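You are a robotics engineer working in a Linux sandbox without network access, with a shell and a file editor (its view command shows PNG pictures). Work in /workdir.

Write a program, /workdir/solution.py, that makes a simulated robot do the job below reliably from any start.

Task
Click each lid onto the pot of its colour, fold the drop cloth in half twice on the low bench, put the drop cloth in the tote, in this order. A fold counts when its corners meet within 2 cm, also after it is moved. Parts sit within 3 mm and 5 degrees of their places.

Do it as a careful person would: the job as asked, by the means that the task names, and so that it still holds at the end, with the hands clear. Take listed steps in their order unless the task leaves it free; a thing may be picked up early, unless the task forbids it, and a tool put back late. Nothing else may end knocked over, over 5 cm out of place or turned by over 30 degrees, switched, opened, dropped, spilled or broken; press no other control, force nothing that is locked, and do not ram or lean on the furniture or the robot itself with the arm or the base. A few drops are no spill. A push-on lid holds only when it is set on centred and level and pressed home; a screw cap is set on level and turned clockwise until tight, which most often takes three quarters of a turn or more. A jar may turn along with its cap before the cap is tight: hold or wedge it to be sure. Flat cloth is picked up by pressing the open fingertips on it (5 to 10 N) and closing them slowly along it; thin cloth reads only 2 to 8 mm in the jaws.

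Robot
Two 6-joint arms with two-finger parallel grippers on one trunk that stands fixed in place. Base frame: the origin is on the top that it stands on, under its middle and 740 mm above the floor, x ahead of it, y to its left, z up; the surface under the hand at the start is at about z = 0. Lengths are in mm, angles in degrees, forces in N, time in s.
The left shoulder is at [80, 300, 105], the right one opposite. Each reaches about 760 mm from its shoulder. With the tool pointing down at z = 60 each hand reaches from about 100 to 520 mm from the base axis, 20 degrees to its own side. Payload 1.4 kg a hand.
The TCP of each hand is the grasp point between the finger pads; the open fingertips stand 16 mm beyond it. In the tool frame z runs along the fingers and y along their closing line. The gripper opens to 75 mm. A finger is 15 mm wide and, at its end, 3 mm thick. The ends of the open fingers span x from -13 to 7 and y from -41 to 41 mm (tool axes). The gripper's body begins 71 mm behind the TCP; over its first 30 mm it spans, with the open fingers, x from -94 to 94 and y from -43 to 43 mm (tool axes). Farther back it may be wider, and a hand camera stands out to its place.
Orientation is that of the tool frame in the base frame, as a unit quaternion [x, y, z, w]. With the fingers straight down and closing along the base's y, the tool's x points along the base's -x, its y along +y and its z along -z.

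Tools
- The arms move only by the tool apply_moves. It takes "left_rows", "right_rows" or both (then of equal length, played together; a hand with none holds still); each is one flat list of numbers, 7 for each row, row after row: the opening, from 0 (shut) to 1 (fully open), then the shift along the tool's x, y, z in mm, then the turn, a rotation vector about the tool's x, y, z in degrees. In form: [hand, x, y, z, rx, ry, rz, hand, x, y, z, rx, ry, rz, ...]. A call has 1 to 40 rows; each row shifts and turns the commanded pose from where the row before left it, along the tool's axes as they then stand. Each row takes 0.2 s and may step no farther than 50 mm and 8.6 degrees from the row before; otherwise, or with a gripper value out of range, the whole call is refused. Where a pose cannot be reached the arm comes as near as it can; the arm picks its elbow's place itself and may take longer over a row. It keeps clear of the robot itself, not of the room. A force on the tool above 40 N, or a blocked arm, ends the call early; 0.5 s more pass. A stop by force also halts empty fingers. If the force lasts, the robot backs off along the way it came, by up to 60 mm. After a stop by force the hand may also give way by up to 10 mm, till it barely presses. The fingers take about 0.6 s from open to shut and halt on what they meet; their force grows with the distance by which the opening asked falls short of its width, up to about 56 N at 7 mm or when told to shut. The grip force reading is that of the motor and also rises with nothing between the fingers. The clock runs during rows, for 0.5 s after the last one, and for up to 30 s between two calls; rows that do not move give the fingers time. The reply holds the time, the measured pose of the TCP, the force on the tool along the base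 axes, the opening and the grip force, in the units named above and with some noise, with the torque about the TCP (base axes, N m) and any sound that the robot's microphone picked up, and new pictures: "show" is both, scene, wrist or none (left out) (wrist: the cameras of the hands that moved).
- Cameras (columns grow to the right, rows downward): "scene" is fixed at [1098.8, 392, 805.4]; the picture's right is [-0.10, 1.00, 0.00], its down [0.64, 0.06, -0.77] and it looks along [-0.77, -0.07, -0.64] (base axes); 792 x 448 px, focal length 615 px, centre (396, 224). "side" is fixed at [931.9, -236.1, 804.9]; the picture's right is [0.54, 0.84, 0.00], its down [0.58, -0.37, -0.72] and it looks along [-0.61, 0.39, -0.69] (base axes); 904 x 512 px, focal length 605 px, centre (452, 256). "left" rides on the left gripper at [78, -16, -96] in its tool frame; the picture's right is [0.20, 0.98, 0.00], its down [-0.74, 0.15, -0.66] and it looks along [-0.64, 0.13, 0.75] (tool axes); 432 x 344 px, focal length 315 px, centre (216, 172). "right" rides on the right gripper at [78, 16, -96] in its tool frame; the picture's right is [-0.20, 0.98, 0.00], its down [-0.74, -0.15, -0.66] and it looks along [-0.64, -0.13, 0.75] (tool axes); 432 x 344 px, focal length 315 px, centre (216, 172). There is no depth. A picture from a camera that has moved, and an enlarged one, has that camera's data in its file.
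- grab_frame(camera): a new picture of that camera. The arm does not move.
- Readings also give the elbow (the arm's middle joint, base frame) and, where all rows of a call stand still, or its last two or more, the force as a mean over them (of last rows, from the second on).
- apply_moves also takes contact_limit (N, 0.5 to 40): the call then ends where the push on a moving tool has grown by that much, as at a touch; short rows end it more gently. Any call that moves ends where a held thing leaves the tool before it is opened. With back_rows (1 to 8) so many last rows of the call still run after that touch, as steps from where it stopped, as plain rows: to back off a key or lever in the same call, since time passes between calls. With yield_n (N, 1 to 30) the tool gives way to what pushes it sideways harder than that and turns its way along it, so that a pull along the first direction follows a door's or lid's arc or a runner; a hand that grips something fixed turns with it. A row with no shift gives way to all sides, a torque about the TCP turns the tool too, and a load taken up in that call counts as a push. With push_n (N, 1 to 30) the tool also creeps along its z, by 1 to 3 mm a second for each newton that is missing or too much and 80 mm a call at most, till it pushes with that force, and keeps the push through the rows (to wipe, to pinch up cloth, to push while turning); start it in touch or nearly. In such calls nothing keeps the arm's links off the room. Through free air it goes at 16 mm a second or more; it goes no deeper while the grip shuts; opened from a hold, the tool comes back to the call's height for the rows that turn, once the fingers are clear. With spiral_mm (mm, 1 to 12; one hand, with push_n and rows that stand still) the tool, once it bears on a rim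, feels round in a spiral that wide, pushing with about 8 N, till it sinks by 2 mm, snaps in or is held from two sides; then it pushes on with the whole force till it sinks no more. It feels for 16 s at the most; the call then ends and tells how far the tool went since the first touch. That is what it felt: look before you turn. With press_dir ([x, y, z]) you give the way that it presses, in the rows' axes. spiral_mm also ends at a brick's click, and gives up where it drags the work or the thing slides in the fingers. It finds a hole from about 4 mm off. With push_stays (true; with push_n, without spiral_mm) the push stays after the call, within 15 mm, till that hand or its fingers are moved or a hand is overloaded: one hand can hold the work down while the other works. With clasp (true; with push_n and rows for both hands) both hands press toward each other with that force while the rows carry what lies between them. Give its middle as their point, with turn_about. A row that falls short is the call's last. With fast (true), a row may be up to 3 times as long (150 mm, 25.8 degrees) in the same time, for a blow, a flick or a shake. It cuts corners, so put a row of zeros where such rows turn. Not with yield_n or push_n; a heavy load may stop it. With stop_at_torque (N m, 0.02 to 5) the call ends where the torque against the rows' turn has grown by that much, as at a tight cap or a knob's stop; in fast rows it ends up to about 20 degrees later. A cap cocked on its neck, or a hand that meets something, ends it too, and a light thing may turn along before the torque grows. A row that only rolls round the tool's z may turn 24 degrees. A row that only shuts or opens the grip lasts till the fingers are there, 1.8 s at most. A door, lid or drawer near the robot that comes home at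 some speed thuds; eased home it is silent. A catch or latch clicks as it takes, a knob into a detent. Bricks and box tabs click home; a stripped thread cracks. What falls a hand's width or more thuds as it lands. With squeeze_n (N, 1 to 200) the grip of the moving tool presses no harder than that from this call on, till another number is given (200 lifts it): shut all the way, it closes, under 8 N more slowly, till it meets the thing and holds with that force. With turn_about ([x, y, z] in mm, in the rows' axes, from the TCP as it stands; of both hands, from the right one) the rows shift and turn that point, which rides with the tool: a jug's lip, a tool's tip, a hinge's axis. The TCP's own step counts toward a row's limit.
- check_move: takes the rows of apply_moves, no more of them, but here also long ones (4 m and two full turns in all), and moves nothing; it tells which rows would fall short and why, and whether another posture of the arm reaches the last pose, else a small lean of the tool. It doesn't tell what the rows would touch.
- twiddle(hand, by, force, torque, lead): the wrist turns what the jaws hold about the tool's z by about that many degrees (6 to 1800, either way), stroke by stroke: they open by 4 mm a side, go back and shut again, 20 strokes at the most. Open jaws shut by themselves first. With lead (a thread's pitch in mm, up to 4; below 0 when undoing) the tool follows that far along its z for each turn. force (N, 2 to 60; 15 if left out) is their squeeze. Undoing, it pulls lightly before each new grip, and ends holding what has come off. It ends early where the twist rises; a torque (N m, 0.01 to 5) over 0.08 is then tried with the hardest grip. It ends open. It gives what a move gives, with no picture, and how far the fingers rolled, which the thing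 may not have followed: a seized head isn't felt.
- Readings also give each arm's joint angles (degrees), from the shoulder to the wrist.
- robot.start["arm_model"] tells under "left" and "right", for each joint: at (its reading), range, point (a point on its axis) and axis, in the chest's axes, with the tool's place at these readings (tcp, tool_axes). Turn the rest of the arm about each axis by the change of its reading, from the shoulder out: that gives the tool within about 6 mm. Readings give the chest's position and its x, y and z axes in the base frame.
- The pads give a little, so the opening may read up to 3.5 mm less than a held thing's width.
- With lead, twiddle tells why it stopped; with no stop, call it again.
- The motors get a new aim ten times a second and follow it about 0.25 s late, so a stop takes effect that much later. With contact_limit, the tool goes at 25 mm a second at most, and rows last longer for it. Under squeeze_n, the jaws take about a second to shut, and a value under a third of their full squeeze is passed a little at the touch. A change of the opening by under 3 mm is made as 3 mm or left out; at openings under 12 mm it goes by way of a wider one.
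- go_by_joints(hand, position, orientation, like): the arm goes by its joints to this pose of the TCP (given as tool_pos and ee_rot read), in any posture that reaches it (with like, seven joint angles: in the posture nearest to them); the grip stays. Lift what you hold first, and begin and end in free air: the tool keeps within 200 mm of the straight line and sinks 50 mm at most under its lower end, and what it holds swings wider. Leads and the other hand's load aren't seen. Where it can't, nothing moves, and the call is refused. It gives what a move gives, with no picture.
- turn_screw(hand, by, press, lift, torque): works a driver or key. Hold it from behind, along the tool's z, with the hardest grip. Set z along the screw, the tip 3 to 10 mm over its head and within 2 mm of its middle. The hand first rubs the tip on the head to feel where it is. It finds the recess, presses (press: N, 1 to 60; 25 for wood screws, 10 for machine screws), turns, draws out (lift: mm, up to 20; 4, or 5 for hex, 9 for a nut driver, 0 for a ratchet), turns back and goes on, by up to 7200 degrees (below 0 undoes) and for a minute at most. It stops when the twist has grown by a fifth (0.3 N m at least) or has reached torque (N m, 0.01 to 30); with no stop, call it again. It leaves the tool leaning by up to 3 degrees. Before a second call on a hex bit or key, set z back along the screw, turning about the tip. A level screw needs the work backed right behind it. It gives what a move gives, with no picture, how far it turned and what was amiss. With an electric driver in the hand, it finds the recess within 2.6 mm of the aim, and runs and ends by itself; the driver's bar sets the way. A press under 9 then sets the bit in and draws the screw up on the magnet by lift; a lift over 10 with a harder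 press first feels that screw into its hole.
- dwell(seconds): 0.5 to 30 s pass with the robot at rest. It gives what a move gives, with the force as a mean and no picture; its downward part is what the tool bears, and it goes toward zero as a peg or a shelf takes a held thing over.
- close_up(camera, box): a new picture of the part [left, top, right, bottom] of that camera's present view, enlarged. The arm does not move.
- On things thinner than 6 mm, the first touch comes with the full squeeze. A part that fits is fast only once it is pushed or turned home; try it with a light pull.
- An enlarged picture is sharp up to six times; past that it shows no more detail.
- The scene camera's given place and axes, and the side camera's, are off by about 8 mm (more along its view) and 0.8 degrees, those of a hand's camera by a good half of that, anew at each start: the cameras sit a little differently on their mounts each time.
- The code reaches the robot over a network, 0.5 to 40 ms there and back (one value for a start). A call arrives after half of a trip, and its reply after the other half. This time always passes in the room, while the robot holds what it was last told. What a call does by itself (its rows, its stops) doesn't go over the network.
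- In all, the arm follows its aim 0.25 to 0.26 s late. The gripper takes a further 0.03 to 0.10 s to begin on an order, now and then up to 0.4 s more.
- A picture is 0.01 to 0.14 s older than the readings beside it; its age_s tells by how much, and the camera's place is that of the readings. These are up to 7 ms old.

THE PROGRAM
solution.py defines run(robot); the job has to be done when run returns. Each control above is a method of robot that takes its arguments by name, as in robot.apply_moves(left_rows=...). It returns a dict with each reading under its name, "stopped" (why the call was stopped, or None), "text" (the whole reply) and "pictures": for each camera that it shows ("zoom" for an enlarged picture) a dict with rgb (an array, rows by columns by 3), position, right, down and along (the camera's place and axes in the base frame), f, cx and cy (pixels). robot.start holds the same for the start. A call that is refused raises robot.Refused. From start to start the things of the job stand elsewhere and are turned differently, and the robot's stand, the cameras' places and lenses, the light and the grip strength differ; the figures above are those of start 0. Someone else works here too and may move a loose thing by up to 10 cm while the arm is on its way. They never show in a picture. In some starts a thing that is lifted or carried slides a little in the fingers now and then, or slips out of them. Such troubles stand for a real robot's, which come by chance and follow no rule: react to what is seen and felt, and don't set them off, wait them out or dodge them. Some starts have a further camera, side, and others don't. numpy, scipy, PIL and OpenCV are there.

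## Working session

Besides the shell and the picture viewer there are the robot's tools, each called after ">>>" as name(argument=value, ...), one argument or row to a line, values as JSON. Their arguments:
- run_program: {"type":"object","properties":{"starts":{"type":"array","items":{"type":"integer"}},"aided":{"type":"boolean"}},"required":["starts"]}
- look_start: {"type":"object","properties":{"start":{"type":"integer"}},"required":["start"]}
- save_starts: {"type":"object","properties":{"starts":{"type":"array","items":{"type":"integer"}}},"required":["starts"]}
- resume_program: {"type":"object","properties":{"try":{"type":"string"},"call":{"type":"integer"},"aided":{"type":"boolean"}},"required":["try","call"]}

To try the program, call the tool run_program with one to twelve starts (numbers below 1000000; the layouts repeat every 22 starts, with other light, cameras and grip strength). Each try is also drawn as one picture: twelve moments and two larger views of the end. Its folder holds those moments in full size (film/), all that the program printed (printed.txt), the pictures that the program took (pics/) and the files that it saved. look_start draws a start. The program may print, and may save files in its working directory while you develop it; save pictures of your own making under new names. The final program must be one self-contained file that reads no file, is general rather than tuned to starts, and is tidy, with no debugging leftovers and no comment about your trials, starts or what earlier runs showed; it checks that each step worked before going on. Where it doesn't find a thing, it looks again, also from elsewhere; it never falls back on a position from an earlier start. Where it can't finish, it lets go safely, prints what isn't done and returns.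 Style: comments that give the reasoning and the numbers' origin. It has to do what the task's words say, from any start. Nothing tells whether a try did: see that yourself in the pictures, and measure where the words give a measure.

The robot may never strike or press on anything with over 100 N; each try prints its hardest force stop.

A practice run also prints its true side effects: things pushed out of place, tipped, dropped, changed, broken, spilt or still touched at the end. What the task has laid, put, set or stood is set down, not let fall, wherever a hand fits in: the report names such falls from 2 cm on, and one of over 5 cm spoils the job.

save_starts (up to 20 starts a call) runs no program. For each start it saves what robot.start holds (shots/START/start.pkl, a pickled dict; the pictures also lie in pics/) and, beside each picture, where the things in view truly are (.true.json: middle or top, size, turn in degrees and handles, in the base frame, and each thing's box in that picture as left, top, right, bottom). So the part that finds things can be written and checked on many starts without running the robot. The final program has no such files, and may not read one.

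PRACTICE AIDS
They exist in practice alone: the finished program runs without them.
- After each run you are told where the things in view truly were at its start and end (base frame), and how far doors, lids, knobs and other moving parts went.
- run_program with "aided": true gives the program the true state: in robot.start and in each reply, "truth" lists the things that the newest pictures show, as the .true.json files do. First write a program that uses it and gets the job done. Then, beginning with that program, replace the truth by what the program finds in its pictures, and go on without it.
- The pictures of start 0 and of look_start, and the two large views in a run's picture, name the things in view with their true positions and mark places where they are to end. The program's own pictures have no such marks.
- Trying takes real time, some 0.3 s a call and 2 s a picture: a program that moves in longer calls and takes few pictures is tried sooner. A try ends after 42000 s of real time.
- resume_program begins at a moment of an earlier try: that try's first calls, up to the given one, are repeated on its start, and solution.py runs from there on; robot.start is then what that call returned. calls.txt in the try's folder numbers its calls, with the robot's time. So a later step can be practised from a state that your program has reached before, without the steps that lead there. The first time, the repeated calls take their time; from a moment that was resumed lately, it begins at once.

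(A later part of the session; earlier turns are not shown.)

```bash
cd /workdir; python3 dev/ov.py 116 2>&1 | cut -c1-900 | head -40
```

```text
== 116_start44 119 span 481 l2r r0r|145 span 249 l1F r0r|171@320 !! the cloth was not carried through: stopped in row 18 (lef|207 span 474 l2r r0r|229@425 !! no corner of the cloth lies flat|265 span 497 l2r r0N|293 span 307 l1F r0N|331 span 579 l2F r0N|361 span 317 l2F r3F|389 put|419 nipped l1F r0F|471 patted|542 patted|639 patted|639@1089 !! the cloth lies out of the right hand's reach|716 span 563 l1N r3N|779 span 447 l0N r3N|818 span 571 l0N r2N|850 span 405 l1N r2N|884 span 497 l1N r3r|926 span 423 l0N r3r|967 span 522 l0N r2r|1009 span 416 l1N r2r|1042@1863 !! the cloth's tail is not to be had|1077 span 478 l1N r2r|1121 span 540 l0N r2r|1159 span 592 l0N r2N|1188 span 321 l3F r2N|1222 span 590 l0F r2N|1252 span 313 l0F r1F
== 116_start46 118 span 466 l0r r2r|162 span 446 l0r r3N|197 span 546 l1r r3N|234 span 269 l1r r0F|273 span 582 l1r r3F|302 span 335 l2F r3F|325 put|356 nipped l1F r0F|409 patted|500@847 !! a corner of the cloth is not to be had|563 span 290 l2r r3N|596 span 269 l2r r3r|633 span 356 l1N r0r|678 span 443 l2N r0N|700@1237 !! no corner of the cloth lies flat|735 span 554 l2r r0N|772 span 258 l2r r3F|813 span 539 l2r r0F|853 span 323 l1F r0F|876 put|909 nipped l2F r3F|959 patted|991 side l1r r1r|994 dragged l1r r1r|1000 creep l1r r1r|1005 creep l1r r1r|1010 creep l1r r1r|1044 laid|1079 squared|1112 squared|1112@1917 WOULD the cloth's corners do not meet|1129 shoved|1146 scooped l2r|1149 stow l2r|1154 stow l2r|1165 stowed|1187@2030 WOULD the cloth's corners do not meet|1194@2034 RESULT ["the cloth's corners are not seen to meet"]
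== 116_start47 118 span 384 l2r r1r|153 span 399 l3r r1r|193 span 493 l3r r1N|223 span 321 l0F r1N|258 span 584 l3F r1N|287 span 329 l3F r2F|310 put|341 nipped l0F r1F|394 patted|463 patted|536 side l2r r2r|539 dragged l2r r2r|545 creep l2r r2r|550 creep l2r r2r|555 creep l2r r2r|587 laid|621 squared|655 squared|690 squared|690@1143 WOULD the cloth's corners do not meet|706 shoved|722 scooped l1r|725 stow l1r|730 stow l1r|741 stowed|752@1220 RESULT []|821 span 310 l2r r0N|857 span 558 l2r r0N|882@1466 !! no corner of the cloth lies flat|921 span 550 l2r r0N|949 span 302 l1F r0N|983 span 582 l2F r0N|1013 span 311 l2F r3F|1036 put|1065 nipped l1F r0F|1127 patted|1206@2018 !! the cloth's lower edge does not lie flat|1245 span 520 l1r r3r|1274 span 317 l2F r3r|1299@2201 !! no corner of the cloth lies flat|1338 span 489 l1N r3r
== 116_start49 123 span 524 l2r r0r|164 span 417 l2r r1N|198 span 521 l3r r1N|224 span 225 l3r r2F|262 span 510 l3r r1F|293 span 325 l0F r1F|316 put|345 nipped l3F r2F|398 patted|477 side l0r r0r|480 dragged l0r r0r|486 creep l0r r0r|491 creep l0r r0r|496 creep l0r r0r|528 laid|565 squared|582 shoved|600 scooped l3r|603 stow l3r|608 stow l3r|619 stowed|630@1023 RESULT []|692 span 224 l0r r2N|724 span 469 l0r r2N|751 span 262 l0r r1F|779 span 349 l0r r2F|799@1361 !! no corner of the cloth lies flat|827 span 359 l0r r3r|860 span 362 l1r r3r|890 span 303 l1r r3N|921 span 449 l1r r3N|948 span 235 l1r r0F|975 span 268 l1r r3F|995@1762 !! no corner of the cloth lies flat|1025 span 359 l1r r3r|1058 span 383 l1r r3r|1089 span 397 l1r r3r|1120 span 423 l1N r3r|1160 span 375 l1N r2F|1192 span 370 l1N r3F|1214@2192 !! no corner of the cloth lies flat|1244 span 434 l1N r3r
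== 116_start50 123 span 589 l0N r2r|152 span 327 l0N r1F|191 span 591 l0N r2F|231 span 333 l3F r2F|254 put|283 nipped l0F r1F|333 patted|425 patted|489@824 !! a corner of the cloth is not in sight|529 span 394 l1r r3r|577 span 392 l1r r0N|634 span 592 l2N r0N|663 span 321 l2N r3F|684@1197 !! no corner of the cloth lies flat|720 span 556 l2N r0r|745@1307 !! no corner of the cloth lies flat|781 span 530 l2N r0r|810 span 302 l2N r3F|849 span 571 l2N r0F|878 span 335 l1F r0F|901 put|930 nipped l2F r3F|984 patted|1007@1758 !! no clear way for the left arm|1051 span 330 l0r r1r|1090 span 378 l0r r2N|1128 span 585 l0N r2N|1157 span 328 l0N r1F|1192 span 594 l0N r2F|1235 span 337 l3F r2F|1258 put|1300 nipped l0F r1F
== 116_start51 121 span 451 l0r r2r|149@263 !! no corner of the cloth lies flat|188 span 585 l0N r2r|217 span 327 l0N r1F|253 span 589 l0N r2F|282 span 325 l3F r2F|306 put|336 nipped l0F r1F|410 patted|472 patted|537 patted|571@957 !! the cloth's lower edge does not lie flat|607 span 497 l0r r2r|649 span 390 l1N r2r|685 span 527 l1N r3r|712 span 246 l2F r3r|759 span 504 l1N r3r|788 span 323 l1N r0F|837 span 570 l1N r3F|866 span 326 l2F r3F|890 put|920 nipped l1F r0F|981 patted|1078 patted|1105 side l3r r3r|1108 dragged l3r r3r|1114 creep l3r r3r|1119 creep l3r r3r|1124 creep l3r r3r|1156 laid|1190 squared|1224 squared|1224@2068 WOULD the cloth's corners do not meet|1240 shoved|1256 scooped l3r|1259 stow l3r|1264 stow l3r|1274 stowed|1285@2145 RESULT []
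== 116_start52 118 span 590 l0N r2N|148 span 324 l0N r1F|186 span 582 l0N r2F|215 span 328 l3F r2F|238 put|267 nipped l0F r1F|318 patted|359@613 !! a corner of the cloth is not in sight|394 span 387 l1r r3r|433 span 390 l1r r0N|472 span 600 l2N r0N|501 span 333 l2N r3F|535 span 584 l2N r0F|564 span 343 l1F r0F|601 put|630 nipped l2F r3F|682 patted|713 side l1r r1r|716 dragged l1r r1r|722 creep l1r r1r|727 creep l1r r1r|732 creep l1r r1r|764 laid|798 squared|834 squared|850 shoved|868 scooped l0r|871 stow l0r|876 stow l1r|887 stowed|898@1490 RESULT []|965 span 359 l1r r2N|1003 span 559 l0r r2N|1029 span 238 l0r r1F|1051@1790 !! no corner of the cloth lies flat|1088 span 560 l0r r2N|1117 span 299 l3F r2N|1142@1961 !! no corner of the cloth lies flat|1176 span 541 l0r r2N|1206 span 267 l0r r1F|1244 span 551 l0r r2F|1266@2187 !! no corner of the cloth lies flat|1301 span 554 l0r r2F
== 116_start55 119 span 462 l2r r0r|145 span 227 l1F r0r|187 span 519 l2F r0r|212@373 !! no corner of the cloth lies flat|258 span 584 l2F r0r|286 span 292 l1F r0r|324 span 564 l2F r0r|353 span 334 l2F r3F|376 put|406 nipped l1F r0F|458 patted|567 patted|632 patted|662 side l3r r3r|665 dragged l3r r3r|671 creep l3r r3r|676 creep l3r r3r|681 creep l3r r3r|714 laid|747 squared|780 squared|780@1282 WOULD the cloth's corners do not meet|796 shoved|813 scooped l3r|816 stow l1r|821 stow l3r|831 stowed|875 squared|875@1411 WOULD the cloth's corners do not meet|882@1414 RESULT ["the cloth's corners are not seen to meet"]|950 span 341 l3r r1r|985 span 509 l3N r1r|1016 span 314 l3N r2F|1051 span 589 l3N r1F|1081 span 332 l0F r1F|1104 put|1142 nipped l3F r2F|1195 patted|1223 side l1r r1r|1226 dragged l1r r1r|1232 creep l1r r1r|1237 creep l1r r1r|1242 creep l1r r1r|1275 laid|1311 squared|1346 square
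== 116_start57 132 span 504 l0r r2N|161 span 293 l3F r2N|199 span 576 l0F r2N|228 span 330 l0F r1F|251 put|282 nipped l3F r2F|334 patted|367 side l1r r1r|370 dragged l1r r1r|376 creep l1r r1r|381 creep l1r r1r|386 creep l1r r1r|419 laid|456 squared|491 squared|491@821 WOULD the cloth's corners do not meet|507 shoved|526 scooped l0r|529 stow l1r|534 stow l3r|545 stowed|552@905 WOULD the cloth's corners do not meet|559@909 RESULT ["the cloth's corners are not seen to meet"]|608 span 388 l1r r3r|645@1082 !! the cloth was not carried through: stopped in row 4 (left|690 span 457 l1r r3r|715@1212 !! no corner of the cloth lies flat|751 span 507 l1r r3N|781 span 343 l2F r3N|803@1382 !! no corner of the cloth lies flat|840 span 590 l1N r3N|870 span 337 l1N r0F|909 span 594 l1N r3F|939 span 341 l2F r3F|951@1669 !! the cloth was not carried through: stopped in row 10 (rig|995 span 588 l2F r0N|1017
== 116_start59 122 span 538 l2r r0r|151 span 322 l1F r0r|187 span 593 l2F r0r|217 span 332 l2F r3F|240 put|280 nipped l1F r0F|331 patted|363 side l3r r3r|366 dragged l3r r3r|372 creep l3r r3r|377 creep l3r r3r|382 creep l3r r3r|417 laid|451 squared|485 squared|485@808 WOULD the cloth's corners do not meet|501 shoved|517 scooped l3r|520 stow l3r|525 stow l2r|536 stowed|583 squared|620 squared|620@1010 WOULD the cloth's corners do not meet|627@1015 RESULT ["the cloth's corners are not seen to meet"]|685 span 279 l1r r2N|734 span 588 l0N r2N|764 span 310 l0N r1F|786@1327 !! no corner of the cloth lies flat|831 span 593 l0N r2N|861 span 334 l3F r2N|894 span 586 l0F r2N|924 span 317 l0F r1F|947 put|978 nipped l3F r2F|1027 span 339 l3F r2N|1060 span 589 l0F r2N|1090 span 316 l0F r1F|1113 put|1143 nipped l3F r2F|1197 patted|1228 side l1r r1r|1231 dragged l1r r2r|1237 creep l1r r1r|1242 creep l1
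== 116_start62 122 span 510 l2r r0N|150 span 301 l1F r0N|188 span 565 l2F r0N|217 span 323 l2F r3F|240 put|270 nipped l1F r0F|321 patted|391@655 !! the cloth's lower edge does not lie flat|427 span 508 l1r r3r|457 span 349 l0F r3r|498 span 521 l1F r3r|520@894 !! no corner of the cloth lies flat|557 span 580 l1F r3N|586 span 332 l2F r3N|632 span 540 l1F r3N|660 span 326 l1F r0F|683 put|714 nipped l2F r3F|767 patted|803@1382 !! the cloth's lower edge does not lie flat|841 span 564 l2r r0r|869 span 301 l1F r0r|907 span 553 l2F r0r|937 span 320 l2F r3F|960 put|989 nipped l1F r0F|1037 span 332 l1F r0N|1071 span 588 l2F r0N|1100 span 323 l2F r3F|1123 put|1152 nipped l1F r0F|1201 span 335 l1F r0N|1236 span 590 l2F r0N|1258@2197 !! no corner of the cloth lies flat|1289 span 473 l2F r0r|1311@2296 !! no corner of the cloth lies flat
== 116_start63 127 span 330 l0N r2r|186 span 469 l0N r2r|216 span 332 l0N r1F|255 span 589 l0N r2F|284 span 331 l3F r2F|307 put|337 nipped l0F r1F|394 patted|465 patted|531 patted|622 patted|622@1043 WOULD the cloth's corners do not meet|648 side l2r r1r|651 dragged l2r r2r|657 creep l1r r1r|662 creep l1r r2r|667 creep l1r r1r|700 laid|734 squared|768 squared|768@1255 WOULD the cloth's corners do not meet|785 shoved|797 shoved|809 shoved|825 scooped l2r|828 stow l2r|833 stow l2r|844 stowed|855@1376 RESULT []|904 span 257 l2r r1r|936 span 430 l2r r0r|969 span 401 l2r r1N|1005 span 570 l3r r1N|1031 span 266 l3r r2F|1069 span 531 l3r r1F|1098 span 336 l0F r1F|1121 put|1151 nipped l3F r2F|1205 patted|1321 patted
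```

```bash
cd /workdir; cat > /tmp/e1.py <<'E'
from sub import *
between('g_chart.py','''        # In a stack, the ways from the apex''','''        self.height = 1.0''','''        # In a stack, the ways from the apex to the corners of the top layer, of those that jut out
        # and of those that were covered. A lone corner lies 3 mm inside its outline's apex.
        self.top = None
        self.tips = self.under = 3 * along(inward)[None]
''')
between('g_chart.py','''    @property
    def pair(self):''','''    @property
    def square(self):''','''    @property
    def pair(self):
        """The lower and the top corner in a stack of two. A covered one lies inside the top layer's
        edges; the place where it was last seen is no surer than the aim, so both count."""
        top = self.tips.mean(0) if self.top is None else self.top
        tip = self.tips[norm(self.tips - top).argmax()]
        covered = top + np.clip(0.6 * (self.under[0] - top) @ self.edges.T, 0, 12) @ self.edges
        return np.array([tip if norm(tip - top) > 5 else covered, top])

    @property
    def rest(self):
        """The known corners but for the top layer's."""
        return np.vstack([self.under, self.tips[norm(self.tips - self.top) > 5]])

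    @property
    def gap(self):
        """How far the top layer's corner lies from the farthest of the others."""
        return np.inf if self.top is None else norm(self.known - self.top).max()

''')
sub('g_chart.py','''class Corner:
''','''def spread_of(places):
    return norm(places[:, None] - places).max()


def middle_of(places):
    """Halfway between the two places that lie farthest apart."""
    return places[list(divmod(norm(places[:, None] - places).argmax(), len(places)))].mean(0)


class Corner:
''')
between('g_chart.py','''    def anchor(self, outline, top):''','''    def top_corner(self''','''    def anchor(self, outline):
        """Shifts an outline that was measured in another view, till its top layer's corner lies
        where this view has it. Where a layer juts out, the apex differs from view to view."""
        here = None if outline.top is None else self.top_corner(outline)
        note('anchor', None if here is None else (here - outline.top) @ turn(2, outline.inward))
        if here is not None and norm(here - outline.top) < 14:
            outline.place = outline.place + here - outline.top

    def shift_of_tips(self, outline, tips):
        """How much farther from its apex this view has a stack's outermost points than another."""
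        shift = self.tips(outline).mean(0) - tips.mean(0)
        note('tips shift', shift @ turn(2, outline.inward))
        return shift * (norm(shift) < 14)

    def tips(self, outline):
        """The ways from a stack's apex to its outermost points, right and left. A layer that
        juts out has its corner there."""
        cloth = cv2.morphologyEx((self.cloth > 0.5).astype(np.uint8), cv2.MORPH_OPEN, self.disc(1.5))
        offsets = at_height(self.places - outline.place, 0)
        labels = cv2.connectedComponents(cloth * (norm(offsets) < 45))[1]
        inside = labels[(labels > 0) & (norm(offsets - 15 * along(outline.inward)) < 15)]
        if not inside.size:
            return outline.tips
        offsets = offsets[labels == np.bincount(inside).argmax()]
        return offsets[(offsets @ along(outline.inward + np.array([-25, 25]) * DEG).T).argmin(0)]

''')
E
PYTHONPATH=. python3 /tmp/e1.py; grep -n "\.spread\b\|\.pair\|\.gap\b\|\.known\|\.under\|anchor\|skim(" src/*.py | cut -c1-170
```

```text
src/g_chart.py:31:        self.tips = self.under = 3 * along(inward)[None]
src/g_chart.py:45:        return np.vstack([part for part in (self.under, self.top, self.tips) if part is not None])
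src/g_chart.py:53:        covered = top + np.clip(0.6 * (self.under[0] - top) @ self.edges.T, 0, 12) @ self.edges
src/g_chart.py:59:        return np.vstack([self.under, self.tips[norm(self.tips - self.top) > 5]])
src/g_chart.py:64:        return np.inf if self.top is None else norm(self.known - self.top).max()
src/g_chart.py:163:        corner.top, corner.tips, corner.under = expected.top, expected.tips, expected.under
src/g_chart.py:168:    def anchor(self, outline):
src/g_chart.py:172:        note('anchor', None if here is None else (here - outline.top) @ turn(2, outline.inward))
src/h_spread.py:60:def skim(side, stack, tilt=-3 * DEG):
src/i_fold.py:196:                chart.anchor(seen, corner.top)
src/i_fold.py:353:                corner.under, corner.height = corner.under[:0], 2 + 1.3 * layers
src/i_fold.py:365:        chart.anchor(seen, stack.top)
src/i_fold.py:366:        stack.under = lower.place + lower.known - seen.place
src/i_fold.py:367:        note('gap', arm.name, stack.gap, 'spread', stack.spread, 'known', ((stack.known - (0 if stack.top is None else stack.top)) @ turn(2, stack.inwar
src/i_fold.py:375:            self.take_stack(arm, stacks[arm], skim(frame.side, stacks[arm]), leave=True, spread=15,
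src/i_fold.py:417:            if max(stack.gap for stack in stacks.values()) < allowed:
src/i_fold.py:479:        between = nip(2, -side.side, stack.pair.mean(0) - 2 * along(stack.inward))
src/i_fold.py:516:        lower[self.near].under = stacks[self.near].pair
src/i_fold.py:542:        corner = self.lower_onto({near: corner}, 5, corner.under.mean(0))[near]
src/i_fold.py:559:            covered = (stack.place + stack.under[:2] - rest.place) @ rest.edges.T
src/i_fold.py:560:            rest.under = (covered - covered.min(0, initial=0)) @ rest.edges
src/i_fold.py:561:            note('rest spread', rest.spread, 'known', (rest.known @ turn(2, rest.inward))[:, :2].round().astype(int).tolist())
src/i_fold.py:570:            if spread < SPREAD_ALLOWED and stack.gap < allowed or doubts > 1:
src/i_fold.py:573:                seen = self.take_stack(arm, stack, skim(self.near.side, stack, -1.5 * DEG), spread=15, both_ways=True)
src/i_fold.py:575:                spread = spread if doubts else min(spread, stack.spread)
src/i_fold.py:578:            spread = rest.spread if rest else np.inf
src/i_fold.py:582:            shift = (rest.known.min(0) + rest.known.max(0)) / 2
src/i_fold.py:588:        meet = spread < SPREAD_ALLOWED and stack.gap < GAP_ALLOWED
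src/j_stow.py:173:        note('tote gap', stack.gap, 'spread', stack.spread)
src/j_stow.py:174:        meet = self.match_stack(arm, stack, stack.spread)[1]
```

```bash
cd /workdir/dev; cat > ly13.py <<'E'
from kept import *
lib.note=lambda *a:None
from lib import *
ims=[];room=lambda p:np.full(p.shape[:-1],99.)
want='19:162 19:231 19:206 47:619 47:688 47:585 57:417 57:454 63:698 63:766 55:712 55:1273 59:415 51:1154 52:762 49:526 46:1042 52:832'.split()
for d,pl,inw,tote,order in pickle.load(open('/tmp/ly11.pkl','rb')):
    s=Shot.__new__(Shot);s.__dict__.update(d)
    if s.name[4:] not in want: continue
    C=Corner(pl,inw);R=turn(2,inw);z=(4 if order else 2)*LAYER-1+3*tote
    ch=Chart(s,at_height(pl,0),110,room,.5,z,tote)
    u=np.arange(0,80,.4);pts=at_height(pl,z)+(u-30)[:,None,None]*R[:,0]+(u-40)[None,:,None]*R[:,1]
    rgb=cv2.GaussianBlur(np.dstack([s.sample(s.rgb[...,j].astype(np.float32),pts) for j in range(3)]),(0,0),1.5);l=np.log(rgb+6)
    ims.append(label(rgb.clip(0,255).astype(np.uint8),s.name[4:]))
    for p in(cv2.GaussianBlur(ch.at(ch.pale,pts),(0,0),1.5),l[...,2]-l[...,0]-np.median((l[...,2]-l[...,0])[:60])):
        ims.append(cv2.applyColorMap(((p+.15)/.5*255).clip(0,255).astype(np.uint8),cv2.COLORMAP_JET)[...,::-1].copy())
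sheet(ims[:54],9,'/workdir/view/a.png')
E
python3 ly13.py
```

```text
(no output)
```

View /workdir/view/a.png

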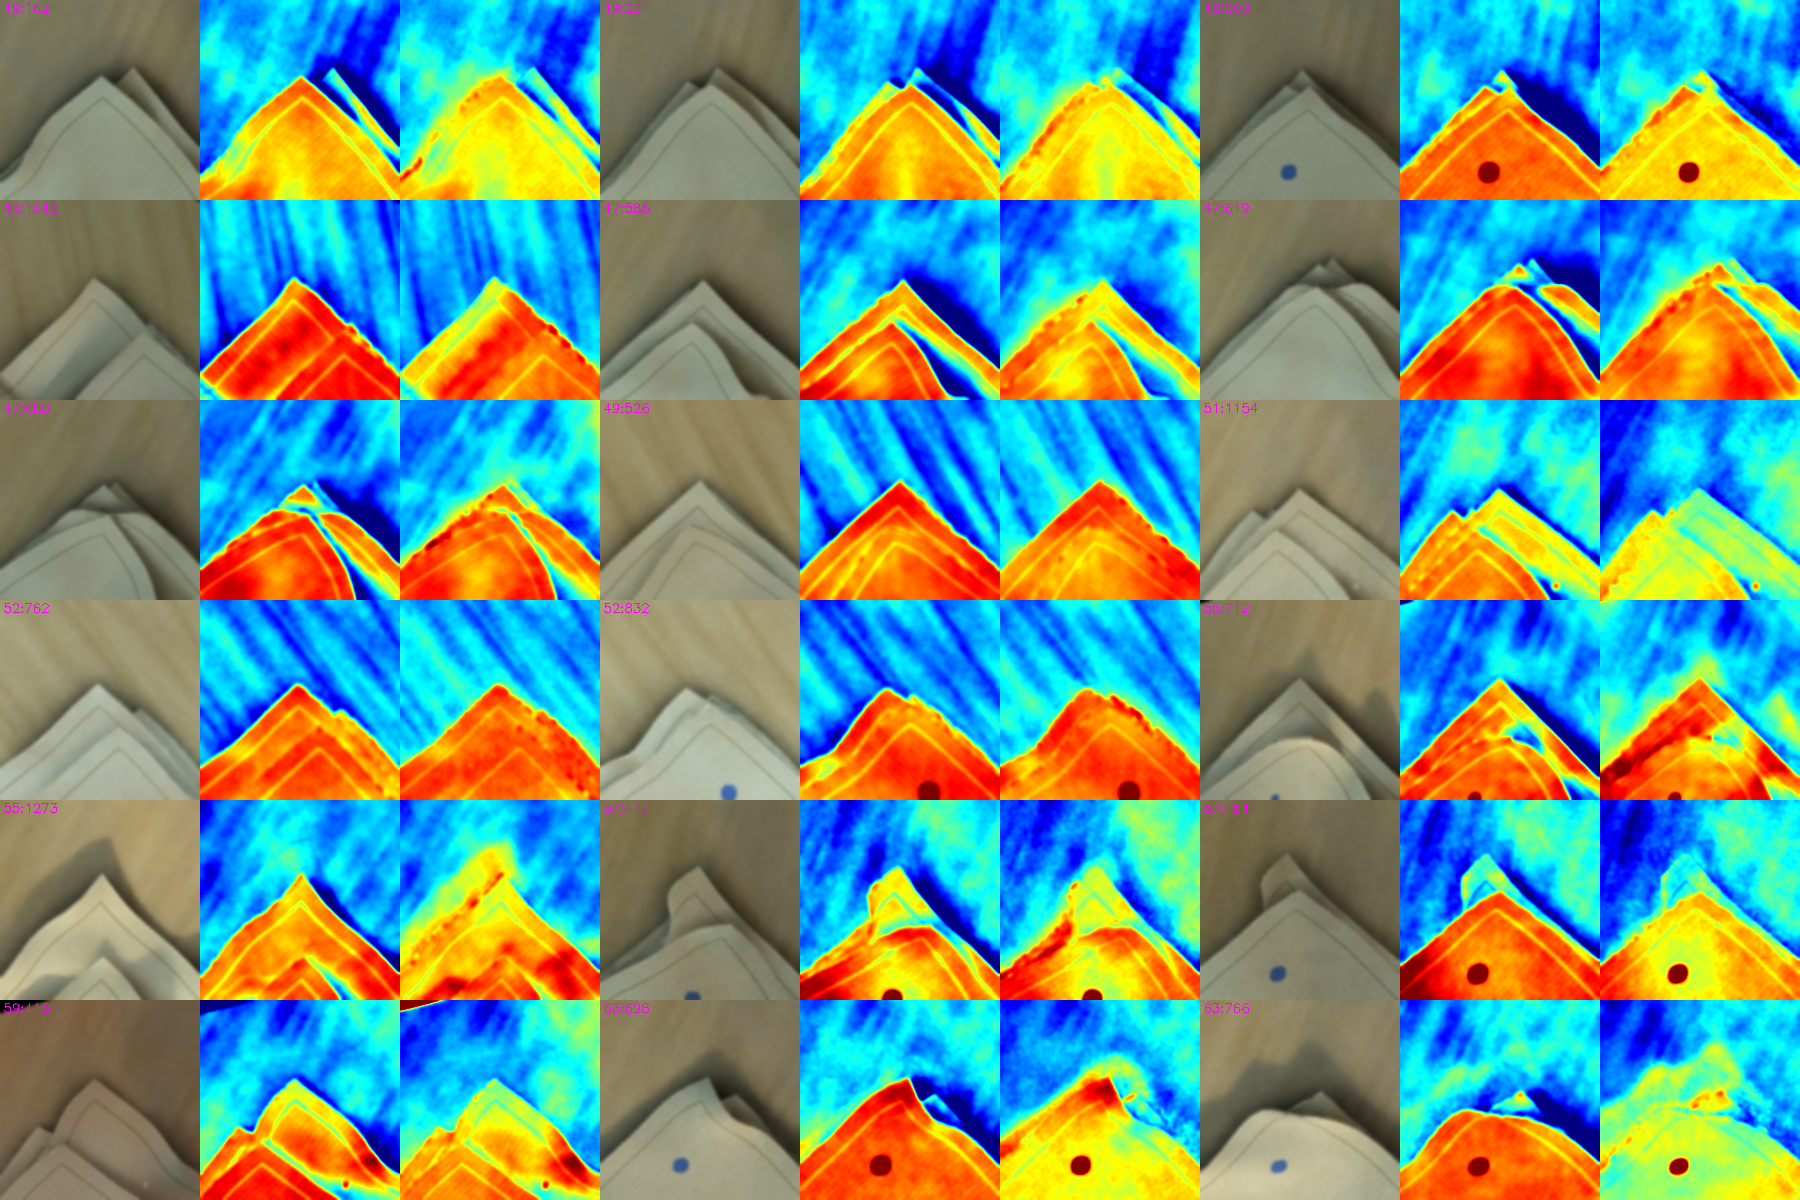

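```bash
cd /workdir; cat > /tmp/e2.py <<'E'
from sub import *
between('g_chart.py','''        """The ways from a stack's apex to its outermost points''','''        offsets = at_height(self.places - outline.place, 0)''','''        """The ways from a stack's apex to its outermost points, right and left. A layer that
        juts out has its corner there. In the shade of those above it is not pale, but its edge is sharp."""
        slope = np.hypot(*np.gradient(cv2.GaussianBlur(self.pale, (0, 0), 0.6 / self.step), self.step))
        sharp = (slope > max(0.03, 5 * np.median(slope))) & cv2.erode(self.bare.astype(np.uint8), self.disc(3))
        cloth = cv2.morphologyEx(sharp | (self.cloth > 0.5), cv2.MORPH_CLOSE, self.disc(3))
        cloth = cv2.dilate(cv2.erode(cloth, self.disc(2)), self.disc(1))
''')
E
PYTHONPATH=. python3 /tmp/e2.py; python3 build.py exp/util.py; cd dev; sed -i 's/,(pk,(255,0,0),4)//; s/(t,(0,0,255),2)/(t,(255,0,0),2)/' ly12.py; python3 ly12.py 2; cp ../view/a.png ../view/b.png; python3 ly10.py 112 114 116
```

```text
19  | [1.7 1.3]  | [ 0.4 -2.4]  | [-0.4 -0.1]
19  | [-0.1 -1.6]  | [ 0.3 -1.4]  | [-1.4 -0.5]
46  | [5.9 1.1]  | [5.9 1.2]  | [5.1 8.8]
47  | [ 3.3 -0.8]  | [ 4.1 -1.2]  | [ 2.2 -1.1]
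49  | [ 0.9 -1.7]  | [ 1.3 -4.4]  | [-1.2 11.1]
51  | [5.1 9.1]  | [6.4 1.4]  | [7.3 4.7]
52  | [ 1.7 -0.4]  | [ 1.  -0.2]  | [ 3.2 -3.4]
55  | [ 2.9 -5.1]  | [2.6 1.3]  | [1.2 1.8]
55  | [ 4.4 -1.2]  | [2.8 0.6]  | [ 4.8 -1.9]
57  | [2.6 5.6]  | [2.1 3.2]  | [4.1 3.1]
59  | [3.  0.8]  | [2.6 1.2]  | [3.2 2.3]
59  | [2.9 2.2]  | [ 4.7 -0.6]  | [2.7 1.3]
63  | [ 2.2 -3.1]  | [ 2.2 -5.9]  | [-0.4  6.3]
```

View /workdir/view/b.png

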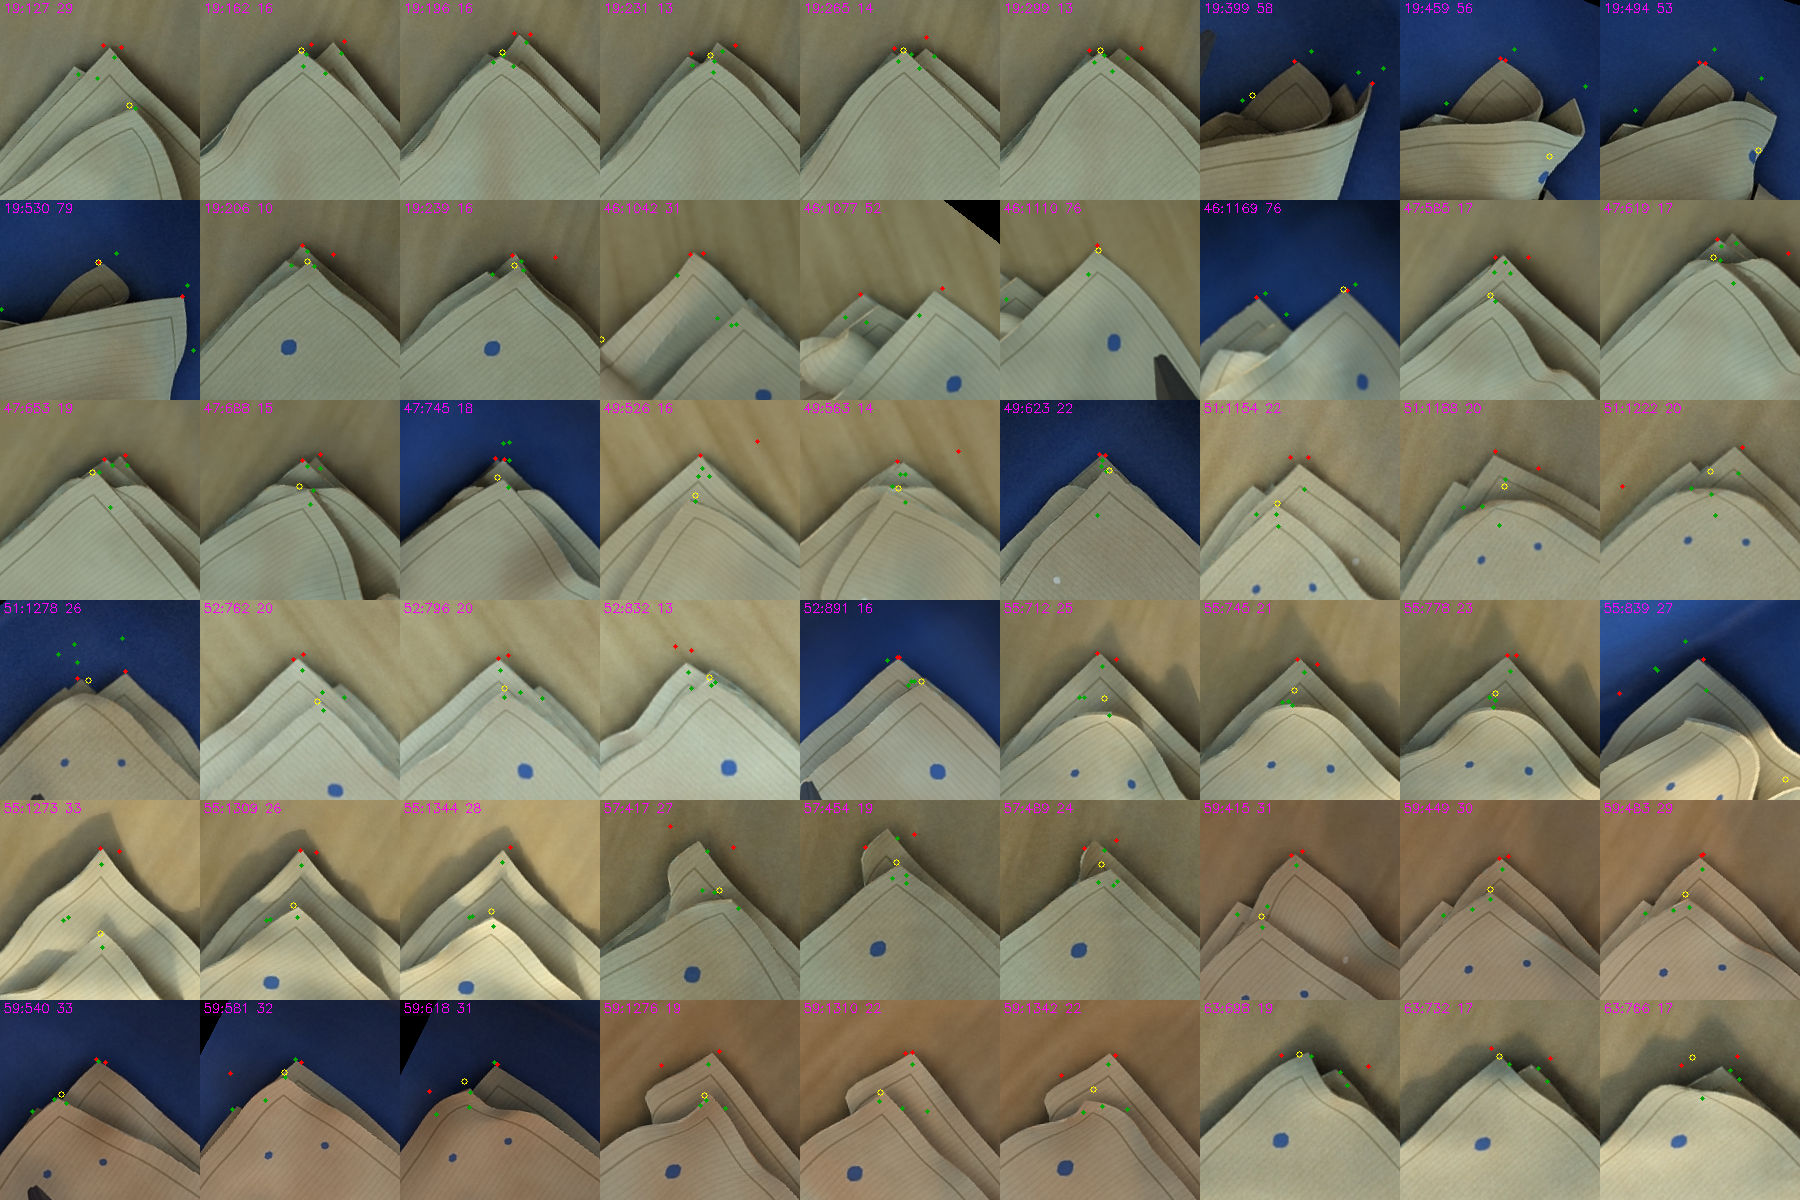

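```bash
cd /workdir/dev; cat > ly14.py <<'E'
from kept import *
lib.note=lambda *a:None
from lib import *
import time
ims=[];room=lambda p:np.full(p.shape[:-1],99.)
def nibs(self,outline):
    ahead,across=grid(np.arange(-18,36,.75),np.arange(-27,27,.75))
    places=outline.place+np.c_[ahead,across,0*ahead]@turn(2,outline.inward).T
    img=self.light+W*self.pale
    sides=[]
    for side in(-1,1):
        fits=[]
        for off in np.arange(-20,21,10)*DEG:
            way,out=Corner(UP,outline.inward+off).edge(side)
            edge=places[:,None]+np.arange(1.5,L,1)[:,None]*way
            inner,near,far=(self.at(img,edge+k*out) for k in(-1,1,2.5))
            fits.append(np.clip((inner-np.maximum(near,far))/C0,0,1).mean(1))
        sides.append(np.max(fits,0))
    fit=cv2.GaussianBlur(np.minimum(*sides).reshape(72,72),(0,0),.7)
    k=((fit>=cv2.dilate(fit,np.ones((9,9))))&(fit>.4)).ravel()
    return places[k]-outline.place,fit.ravel()[k]
W,L,C0=map(float,sys.argv[2:5])
for d,pl,inw,tote,order in pickle.load(open('/tmp/ly11.pkl','rb')):
    if (order is None)!=(sys.argv[1]=='1'): continue
    s=Shot.__new__(Shot);s.__dict__.update(d);C=Corner(pl,inw);R=turn(2,inw);z=(4 if order else 2)*LAYER-1+3*tote
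    ch=Chart(s,at_height(pl,0),110,room,.5,z,tote);t,f=nibs(ch,C);t=t@R
    T=(s.corners-pl)@R
    u=np.arange(0,80,.4);pts=at_height(pl,z)+(u-20)[:,None,None]*R[:,0]+(u-40)[None,:,None]*R[:,1]
    im=np.dstack([s.sample(s.rgb[...,j].astype(np.float32),pts) for j in range(3)]).clip(0,255).astype(np.uint8)
    for vs,col,r in((T,(0,170,0),1),(t[f>.65],(255,0,0),2),(t[f<=.65],(255,255,0),2)):
        for v in vs: cv2.circle(im,(int((v[1]+40)/.4),int((v[0]+20)/.4)),r,col,-1 if r<3 else 1)
    T=T[norm(T)<90]
    ims.append(label(im,s.name[4:]+' %.0f'%norm(T[:,None]-T).max(initial=0)))
sheet(ims[:54],9,'/workdir/view/a.png')
E
time python3 ly14.py 2 0.5 7 0.09
```

```text
real	0m12.321s
user	0m11.331s
sys	0m1.131s
```

View /workdir/view/a.png

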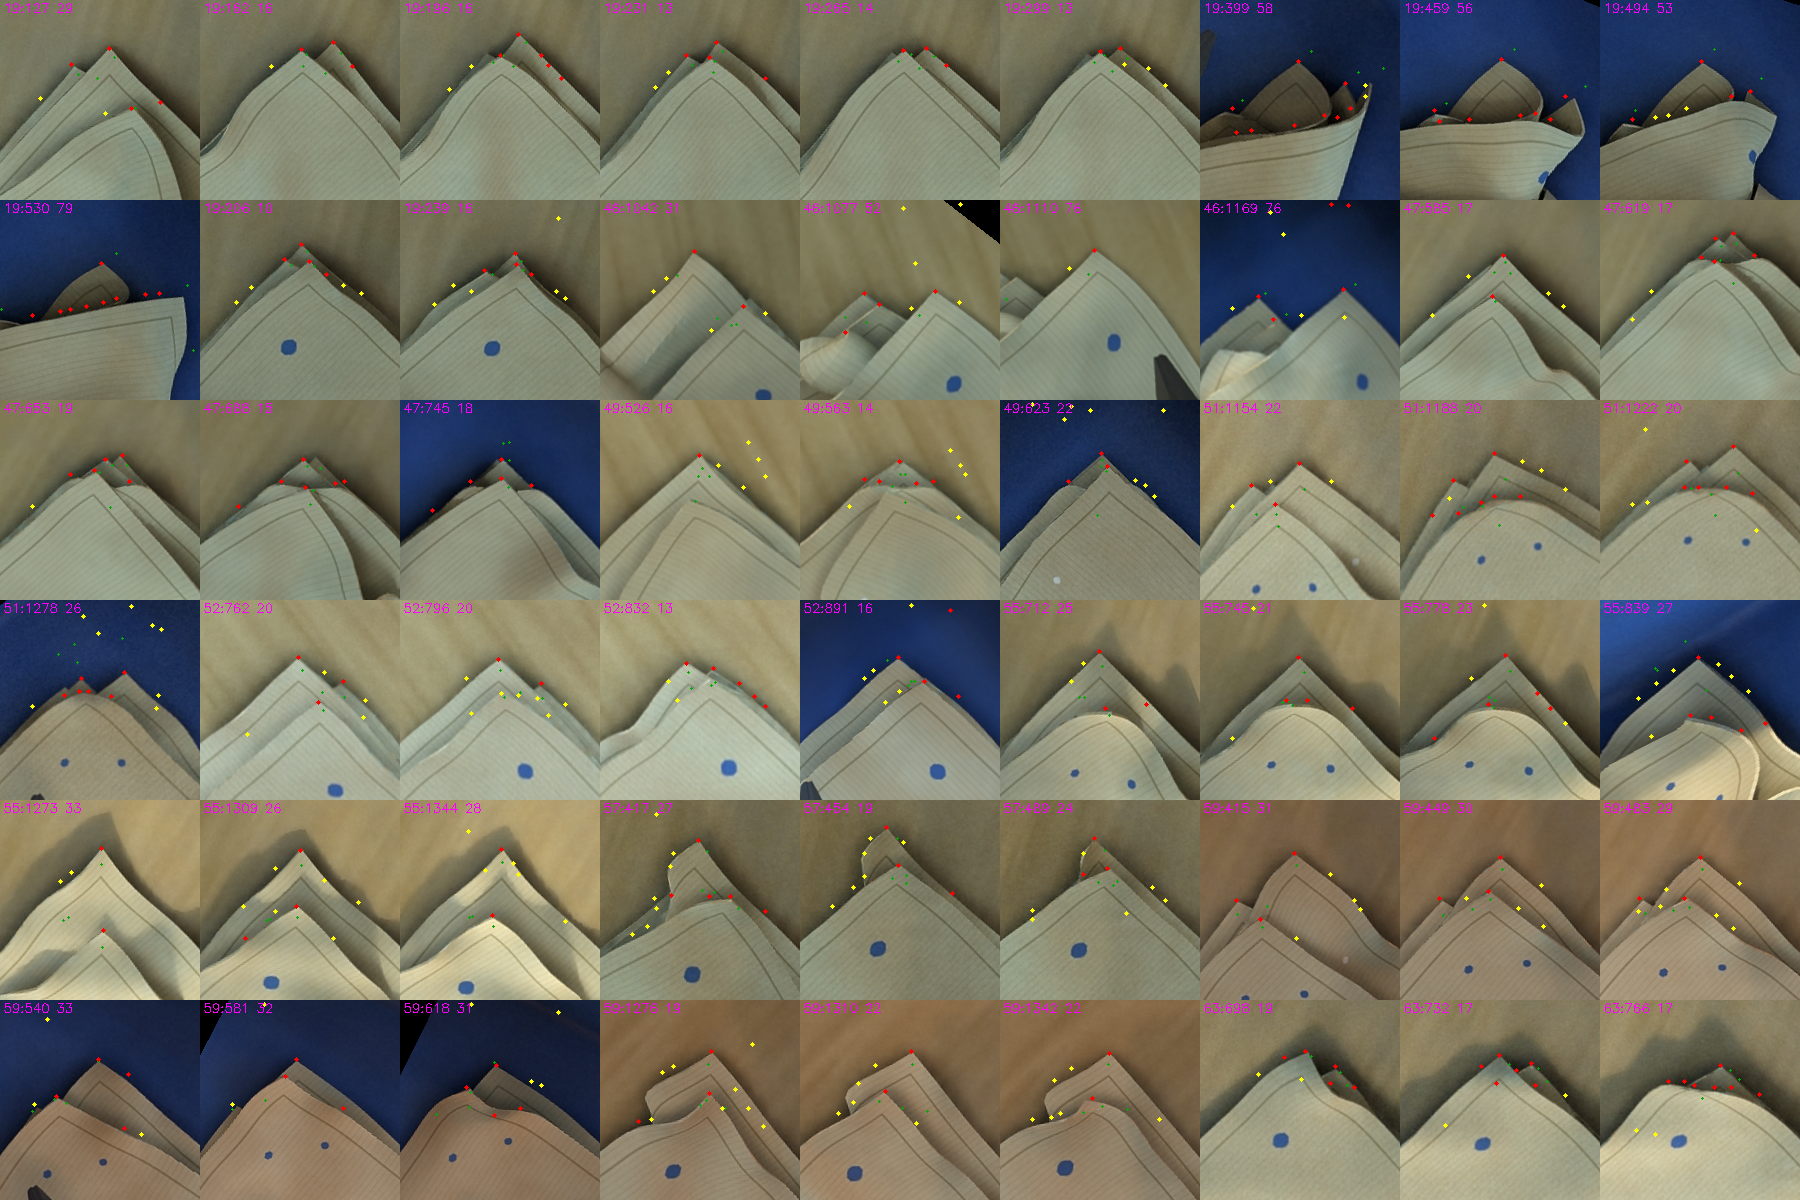

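```bash
cd /workdir/dev; python3 - <<'E'
s=open('ly14.py').read()
s=s.replace("np.arange(1.5,L,1)","np.arange(2,L,1)").replace("(inner-np.maximum(near,far))/C0,0,1)","(inner-near-np.abs(near-far))/C0,-.5,1)")
s=s.replace("sides.append(np.max(fits,0))","sides.append(np.array(fits))").replace("np.minimum(*sides).reshape(72,72),(0,0),.7)","np.minimum(sides[0],maximum_filter1d(sides[1],5,0)).max(0).reshape(72,72),(0,0),.5)").replace("fit>.4","fit>.5").replace(".65",".72")
open('ly14.py','w').write(s)
E
python3 ly14.py 2 0.3 7.5 0.06
```

```text
(no output)
```

View /workdir/view/a.png

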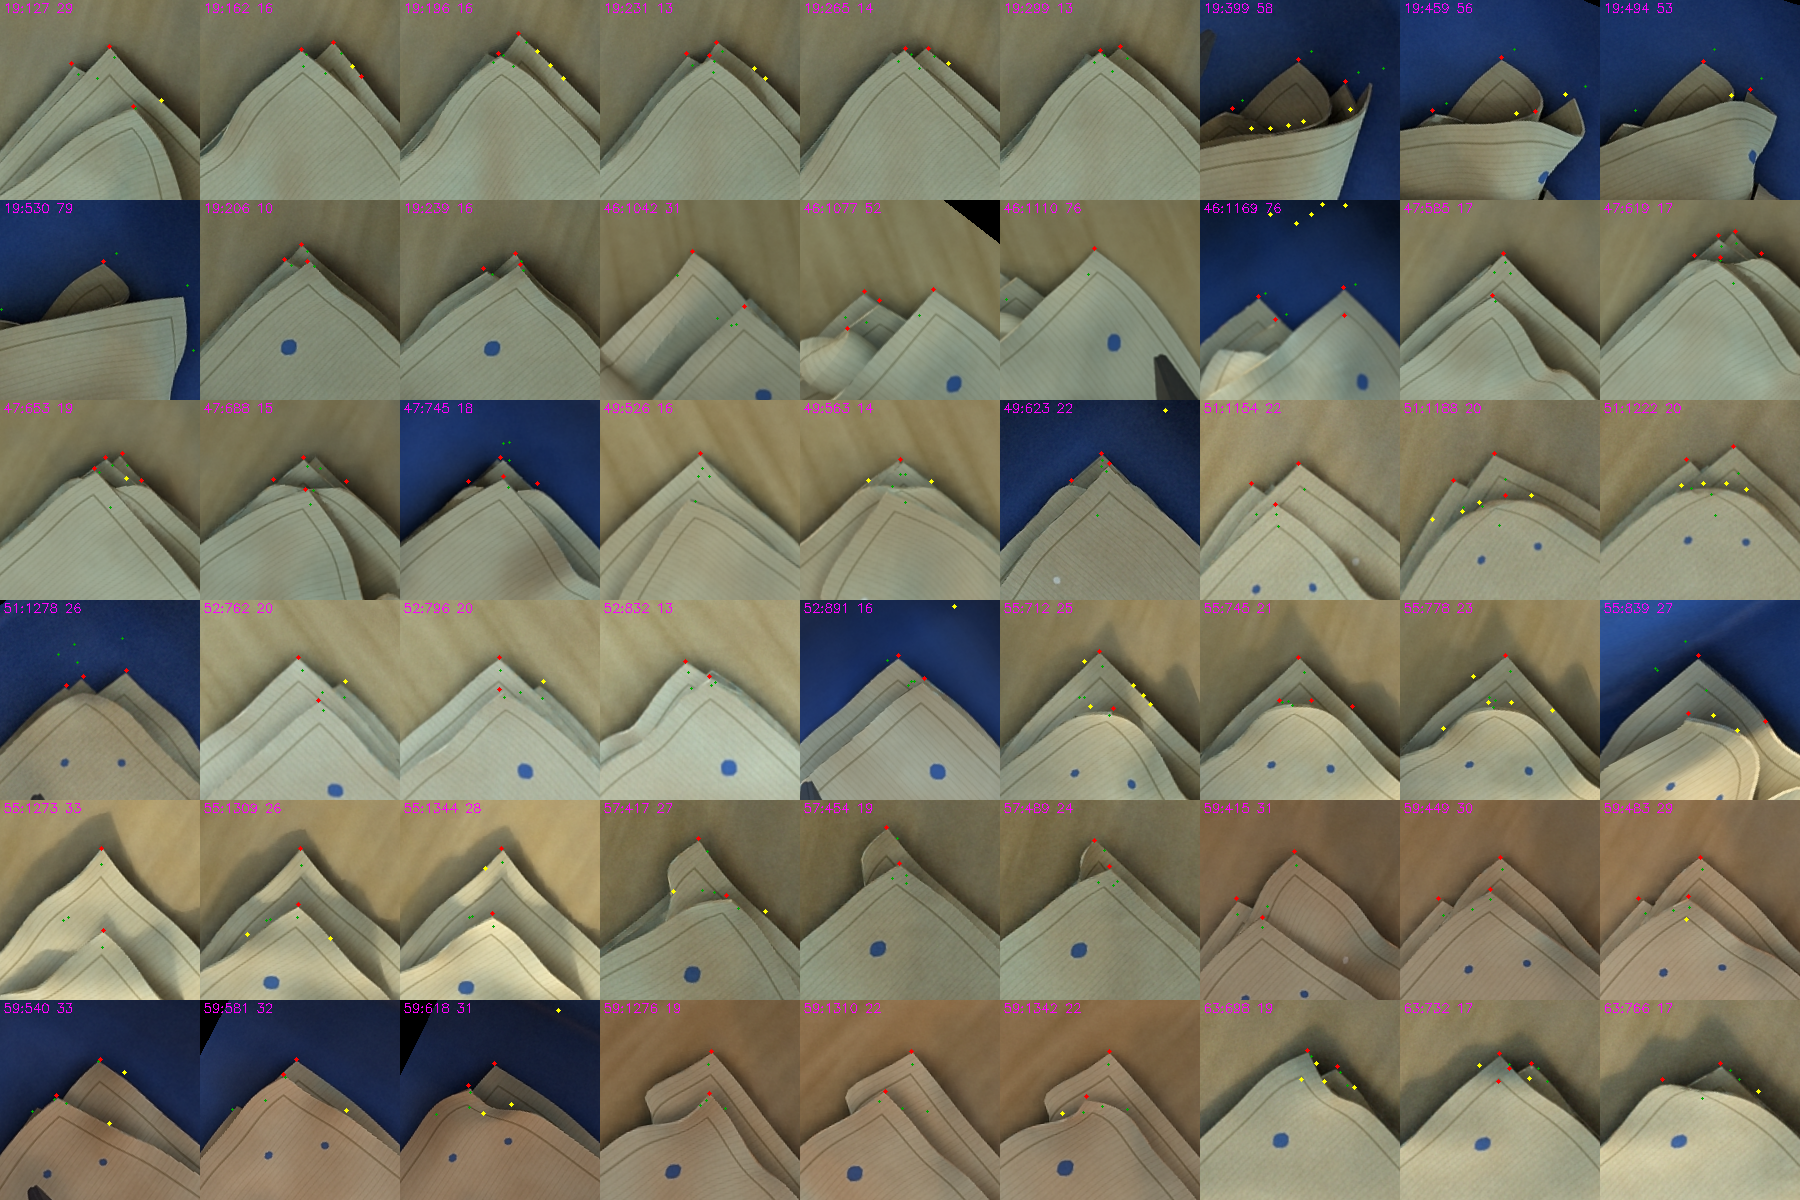

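```bash
cd /workdir; cat > /tmp/e3.py <<'E'
from sub import *
between('g_chart.py','''    def shift_of_tips(self''','''    def top_corner(self''','''    def shift_of_tips(self, outline, tips):
        """How much farther from its apex this view has a stack's outermost corners than another."""
        ways = along(outline.inward + np.array([-25, 25]) * DEG)
        here, there = (seen[(seen @ ways.T).argmin(0)].mean(0) for seen in (self.tips(outline), tips))
        note('tips shift', (here - there) @ turn(2, outline.inward))
        return (here - there) * (norm(here - there) < 14)

    def tips(self, outline):
        """The ways from a stack's apex to all corners that show. Even in the shade of those above
        it, a layer is lighter than what lies right beside its edge."""
        ahead, across = grid(np.arange(-18, 36, 0.75), np.arange(-27, 27, 0.75))
        ways = np.c_[ahead, across, 0 * ahead] @ turn(2, outline.inward).T
        light, sides = self.light + 0.3 * self.pale, []
        for side, off in itertools.product((-1, 1), np.arange(-20, 21, 10) * DEG):
            way, out = Corner(UP, outline.inward + off).edge(side)
            edge = outline.place + ways[:, None] + np.outer(np.arange(2, 8), way)
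            inner, near, far = (self.at(light, edge + k * out) for k in (-1, 1, 2.5))
            # Beside a stitch line or a soft shadow the light would go on changing.
            steps = np.clip((inner - near - np.abs(near - far)) / 0.06, -0.5, 1)
            sides.append((steps * self.at(self.bare, edge + 2.5 * out)).mean(1))
        fit = np.minimum(sides[:5], maximum_filter1d(sides[5:], 5, 0)).max(0)
        fit = cv2.GaussianBlur(fit.reshape(72, 72), (0, 0), 0.5)
        peaks = (fit >= cv2.dilate(fit, np.ones((9, 9)))) & (fit > 0.74)
        return ways[peaks.ravel()] if peaks.any() else Corner(UP, outline.inward).tips

''')
sub('g_chart.py',"A lone corner lies 3 mm","A lone corner lies 2 mm")
sub('g_chart.py',"self.under = 3 * along","self.under = 2 * along")
sub('g_chart.py',"of the top layer, of those that jut out\n","of the top layer, of all that show\n")
E
PYTHONPATH=. python3 /tmp/e3.py; python3 build.py exp/util.py; cd dev; python3 ly12.py 1; cp ../view/a.png ../view/b.png; sed -i 's/(out.mean(0)-t.mean(0))/(out.mean(0)-t[(t@along(np.array([-25,25])*DEG).T).argmin(0)].mean(0))/' ly10.py; python3 ly10.py 112 114 116
```

```text
19  | [2.1 1.9]  | [2.9 1.1]  | [0.2 0.8]
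19  | [ 1.3 -1.4]  | [ 0.8 -1.4]  | [-2.2  2.9]
46  | [7.6 3.9]  | [9.6 2.8]  | [7.3 6.1]
47  | [ 3.4 -1.2]  | [ 4.2 -1.9]  | [ 2.3 -1.4]
49  | [ 2.7 -3. ]  | [ 2.5 -4.5]  | [ 1.4 -2.1]
51  | [9.1 4.1]  | [8.1 3.4]  | [8.  3.8]
52  | [ 1.9 -0.8]  | [ 1.1 -1.4]  | [ 3.4 -3.1]
55  | [ 4.3 -3.1]  | [3.3 0.6]  | [1.7 1.7]
55  | [ 4.7 -0.7]  | [ 3.4 -0.5]  | [ 5.3 -2.2]
57  | [4.6 5.5]  | [4.6 0.3]  | [5.4 1.7]
59  | [4.4 1.9]  | [3.8 1.3]  | [3.8 1.6]
59  | [6.1 1. ]  | [6.6 1.1]  | [3.9 0. ]
63  | [ 3.9 -4.2]  | [ 2.9 -5.3]  | [-1.3 -6.3]
```

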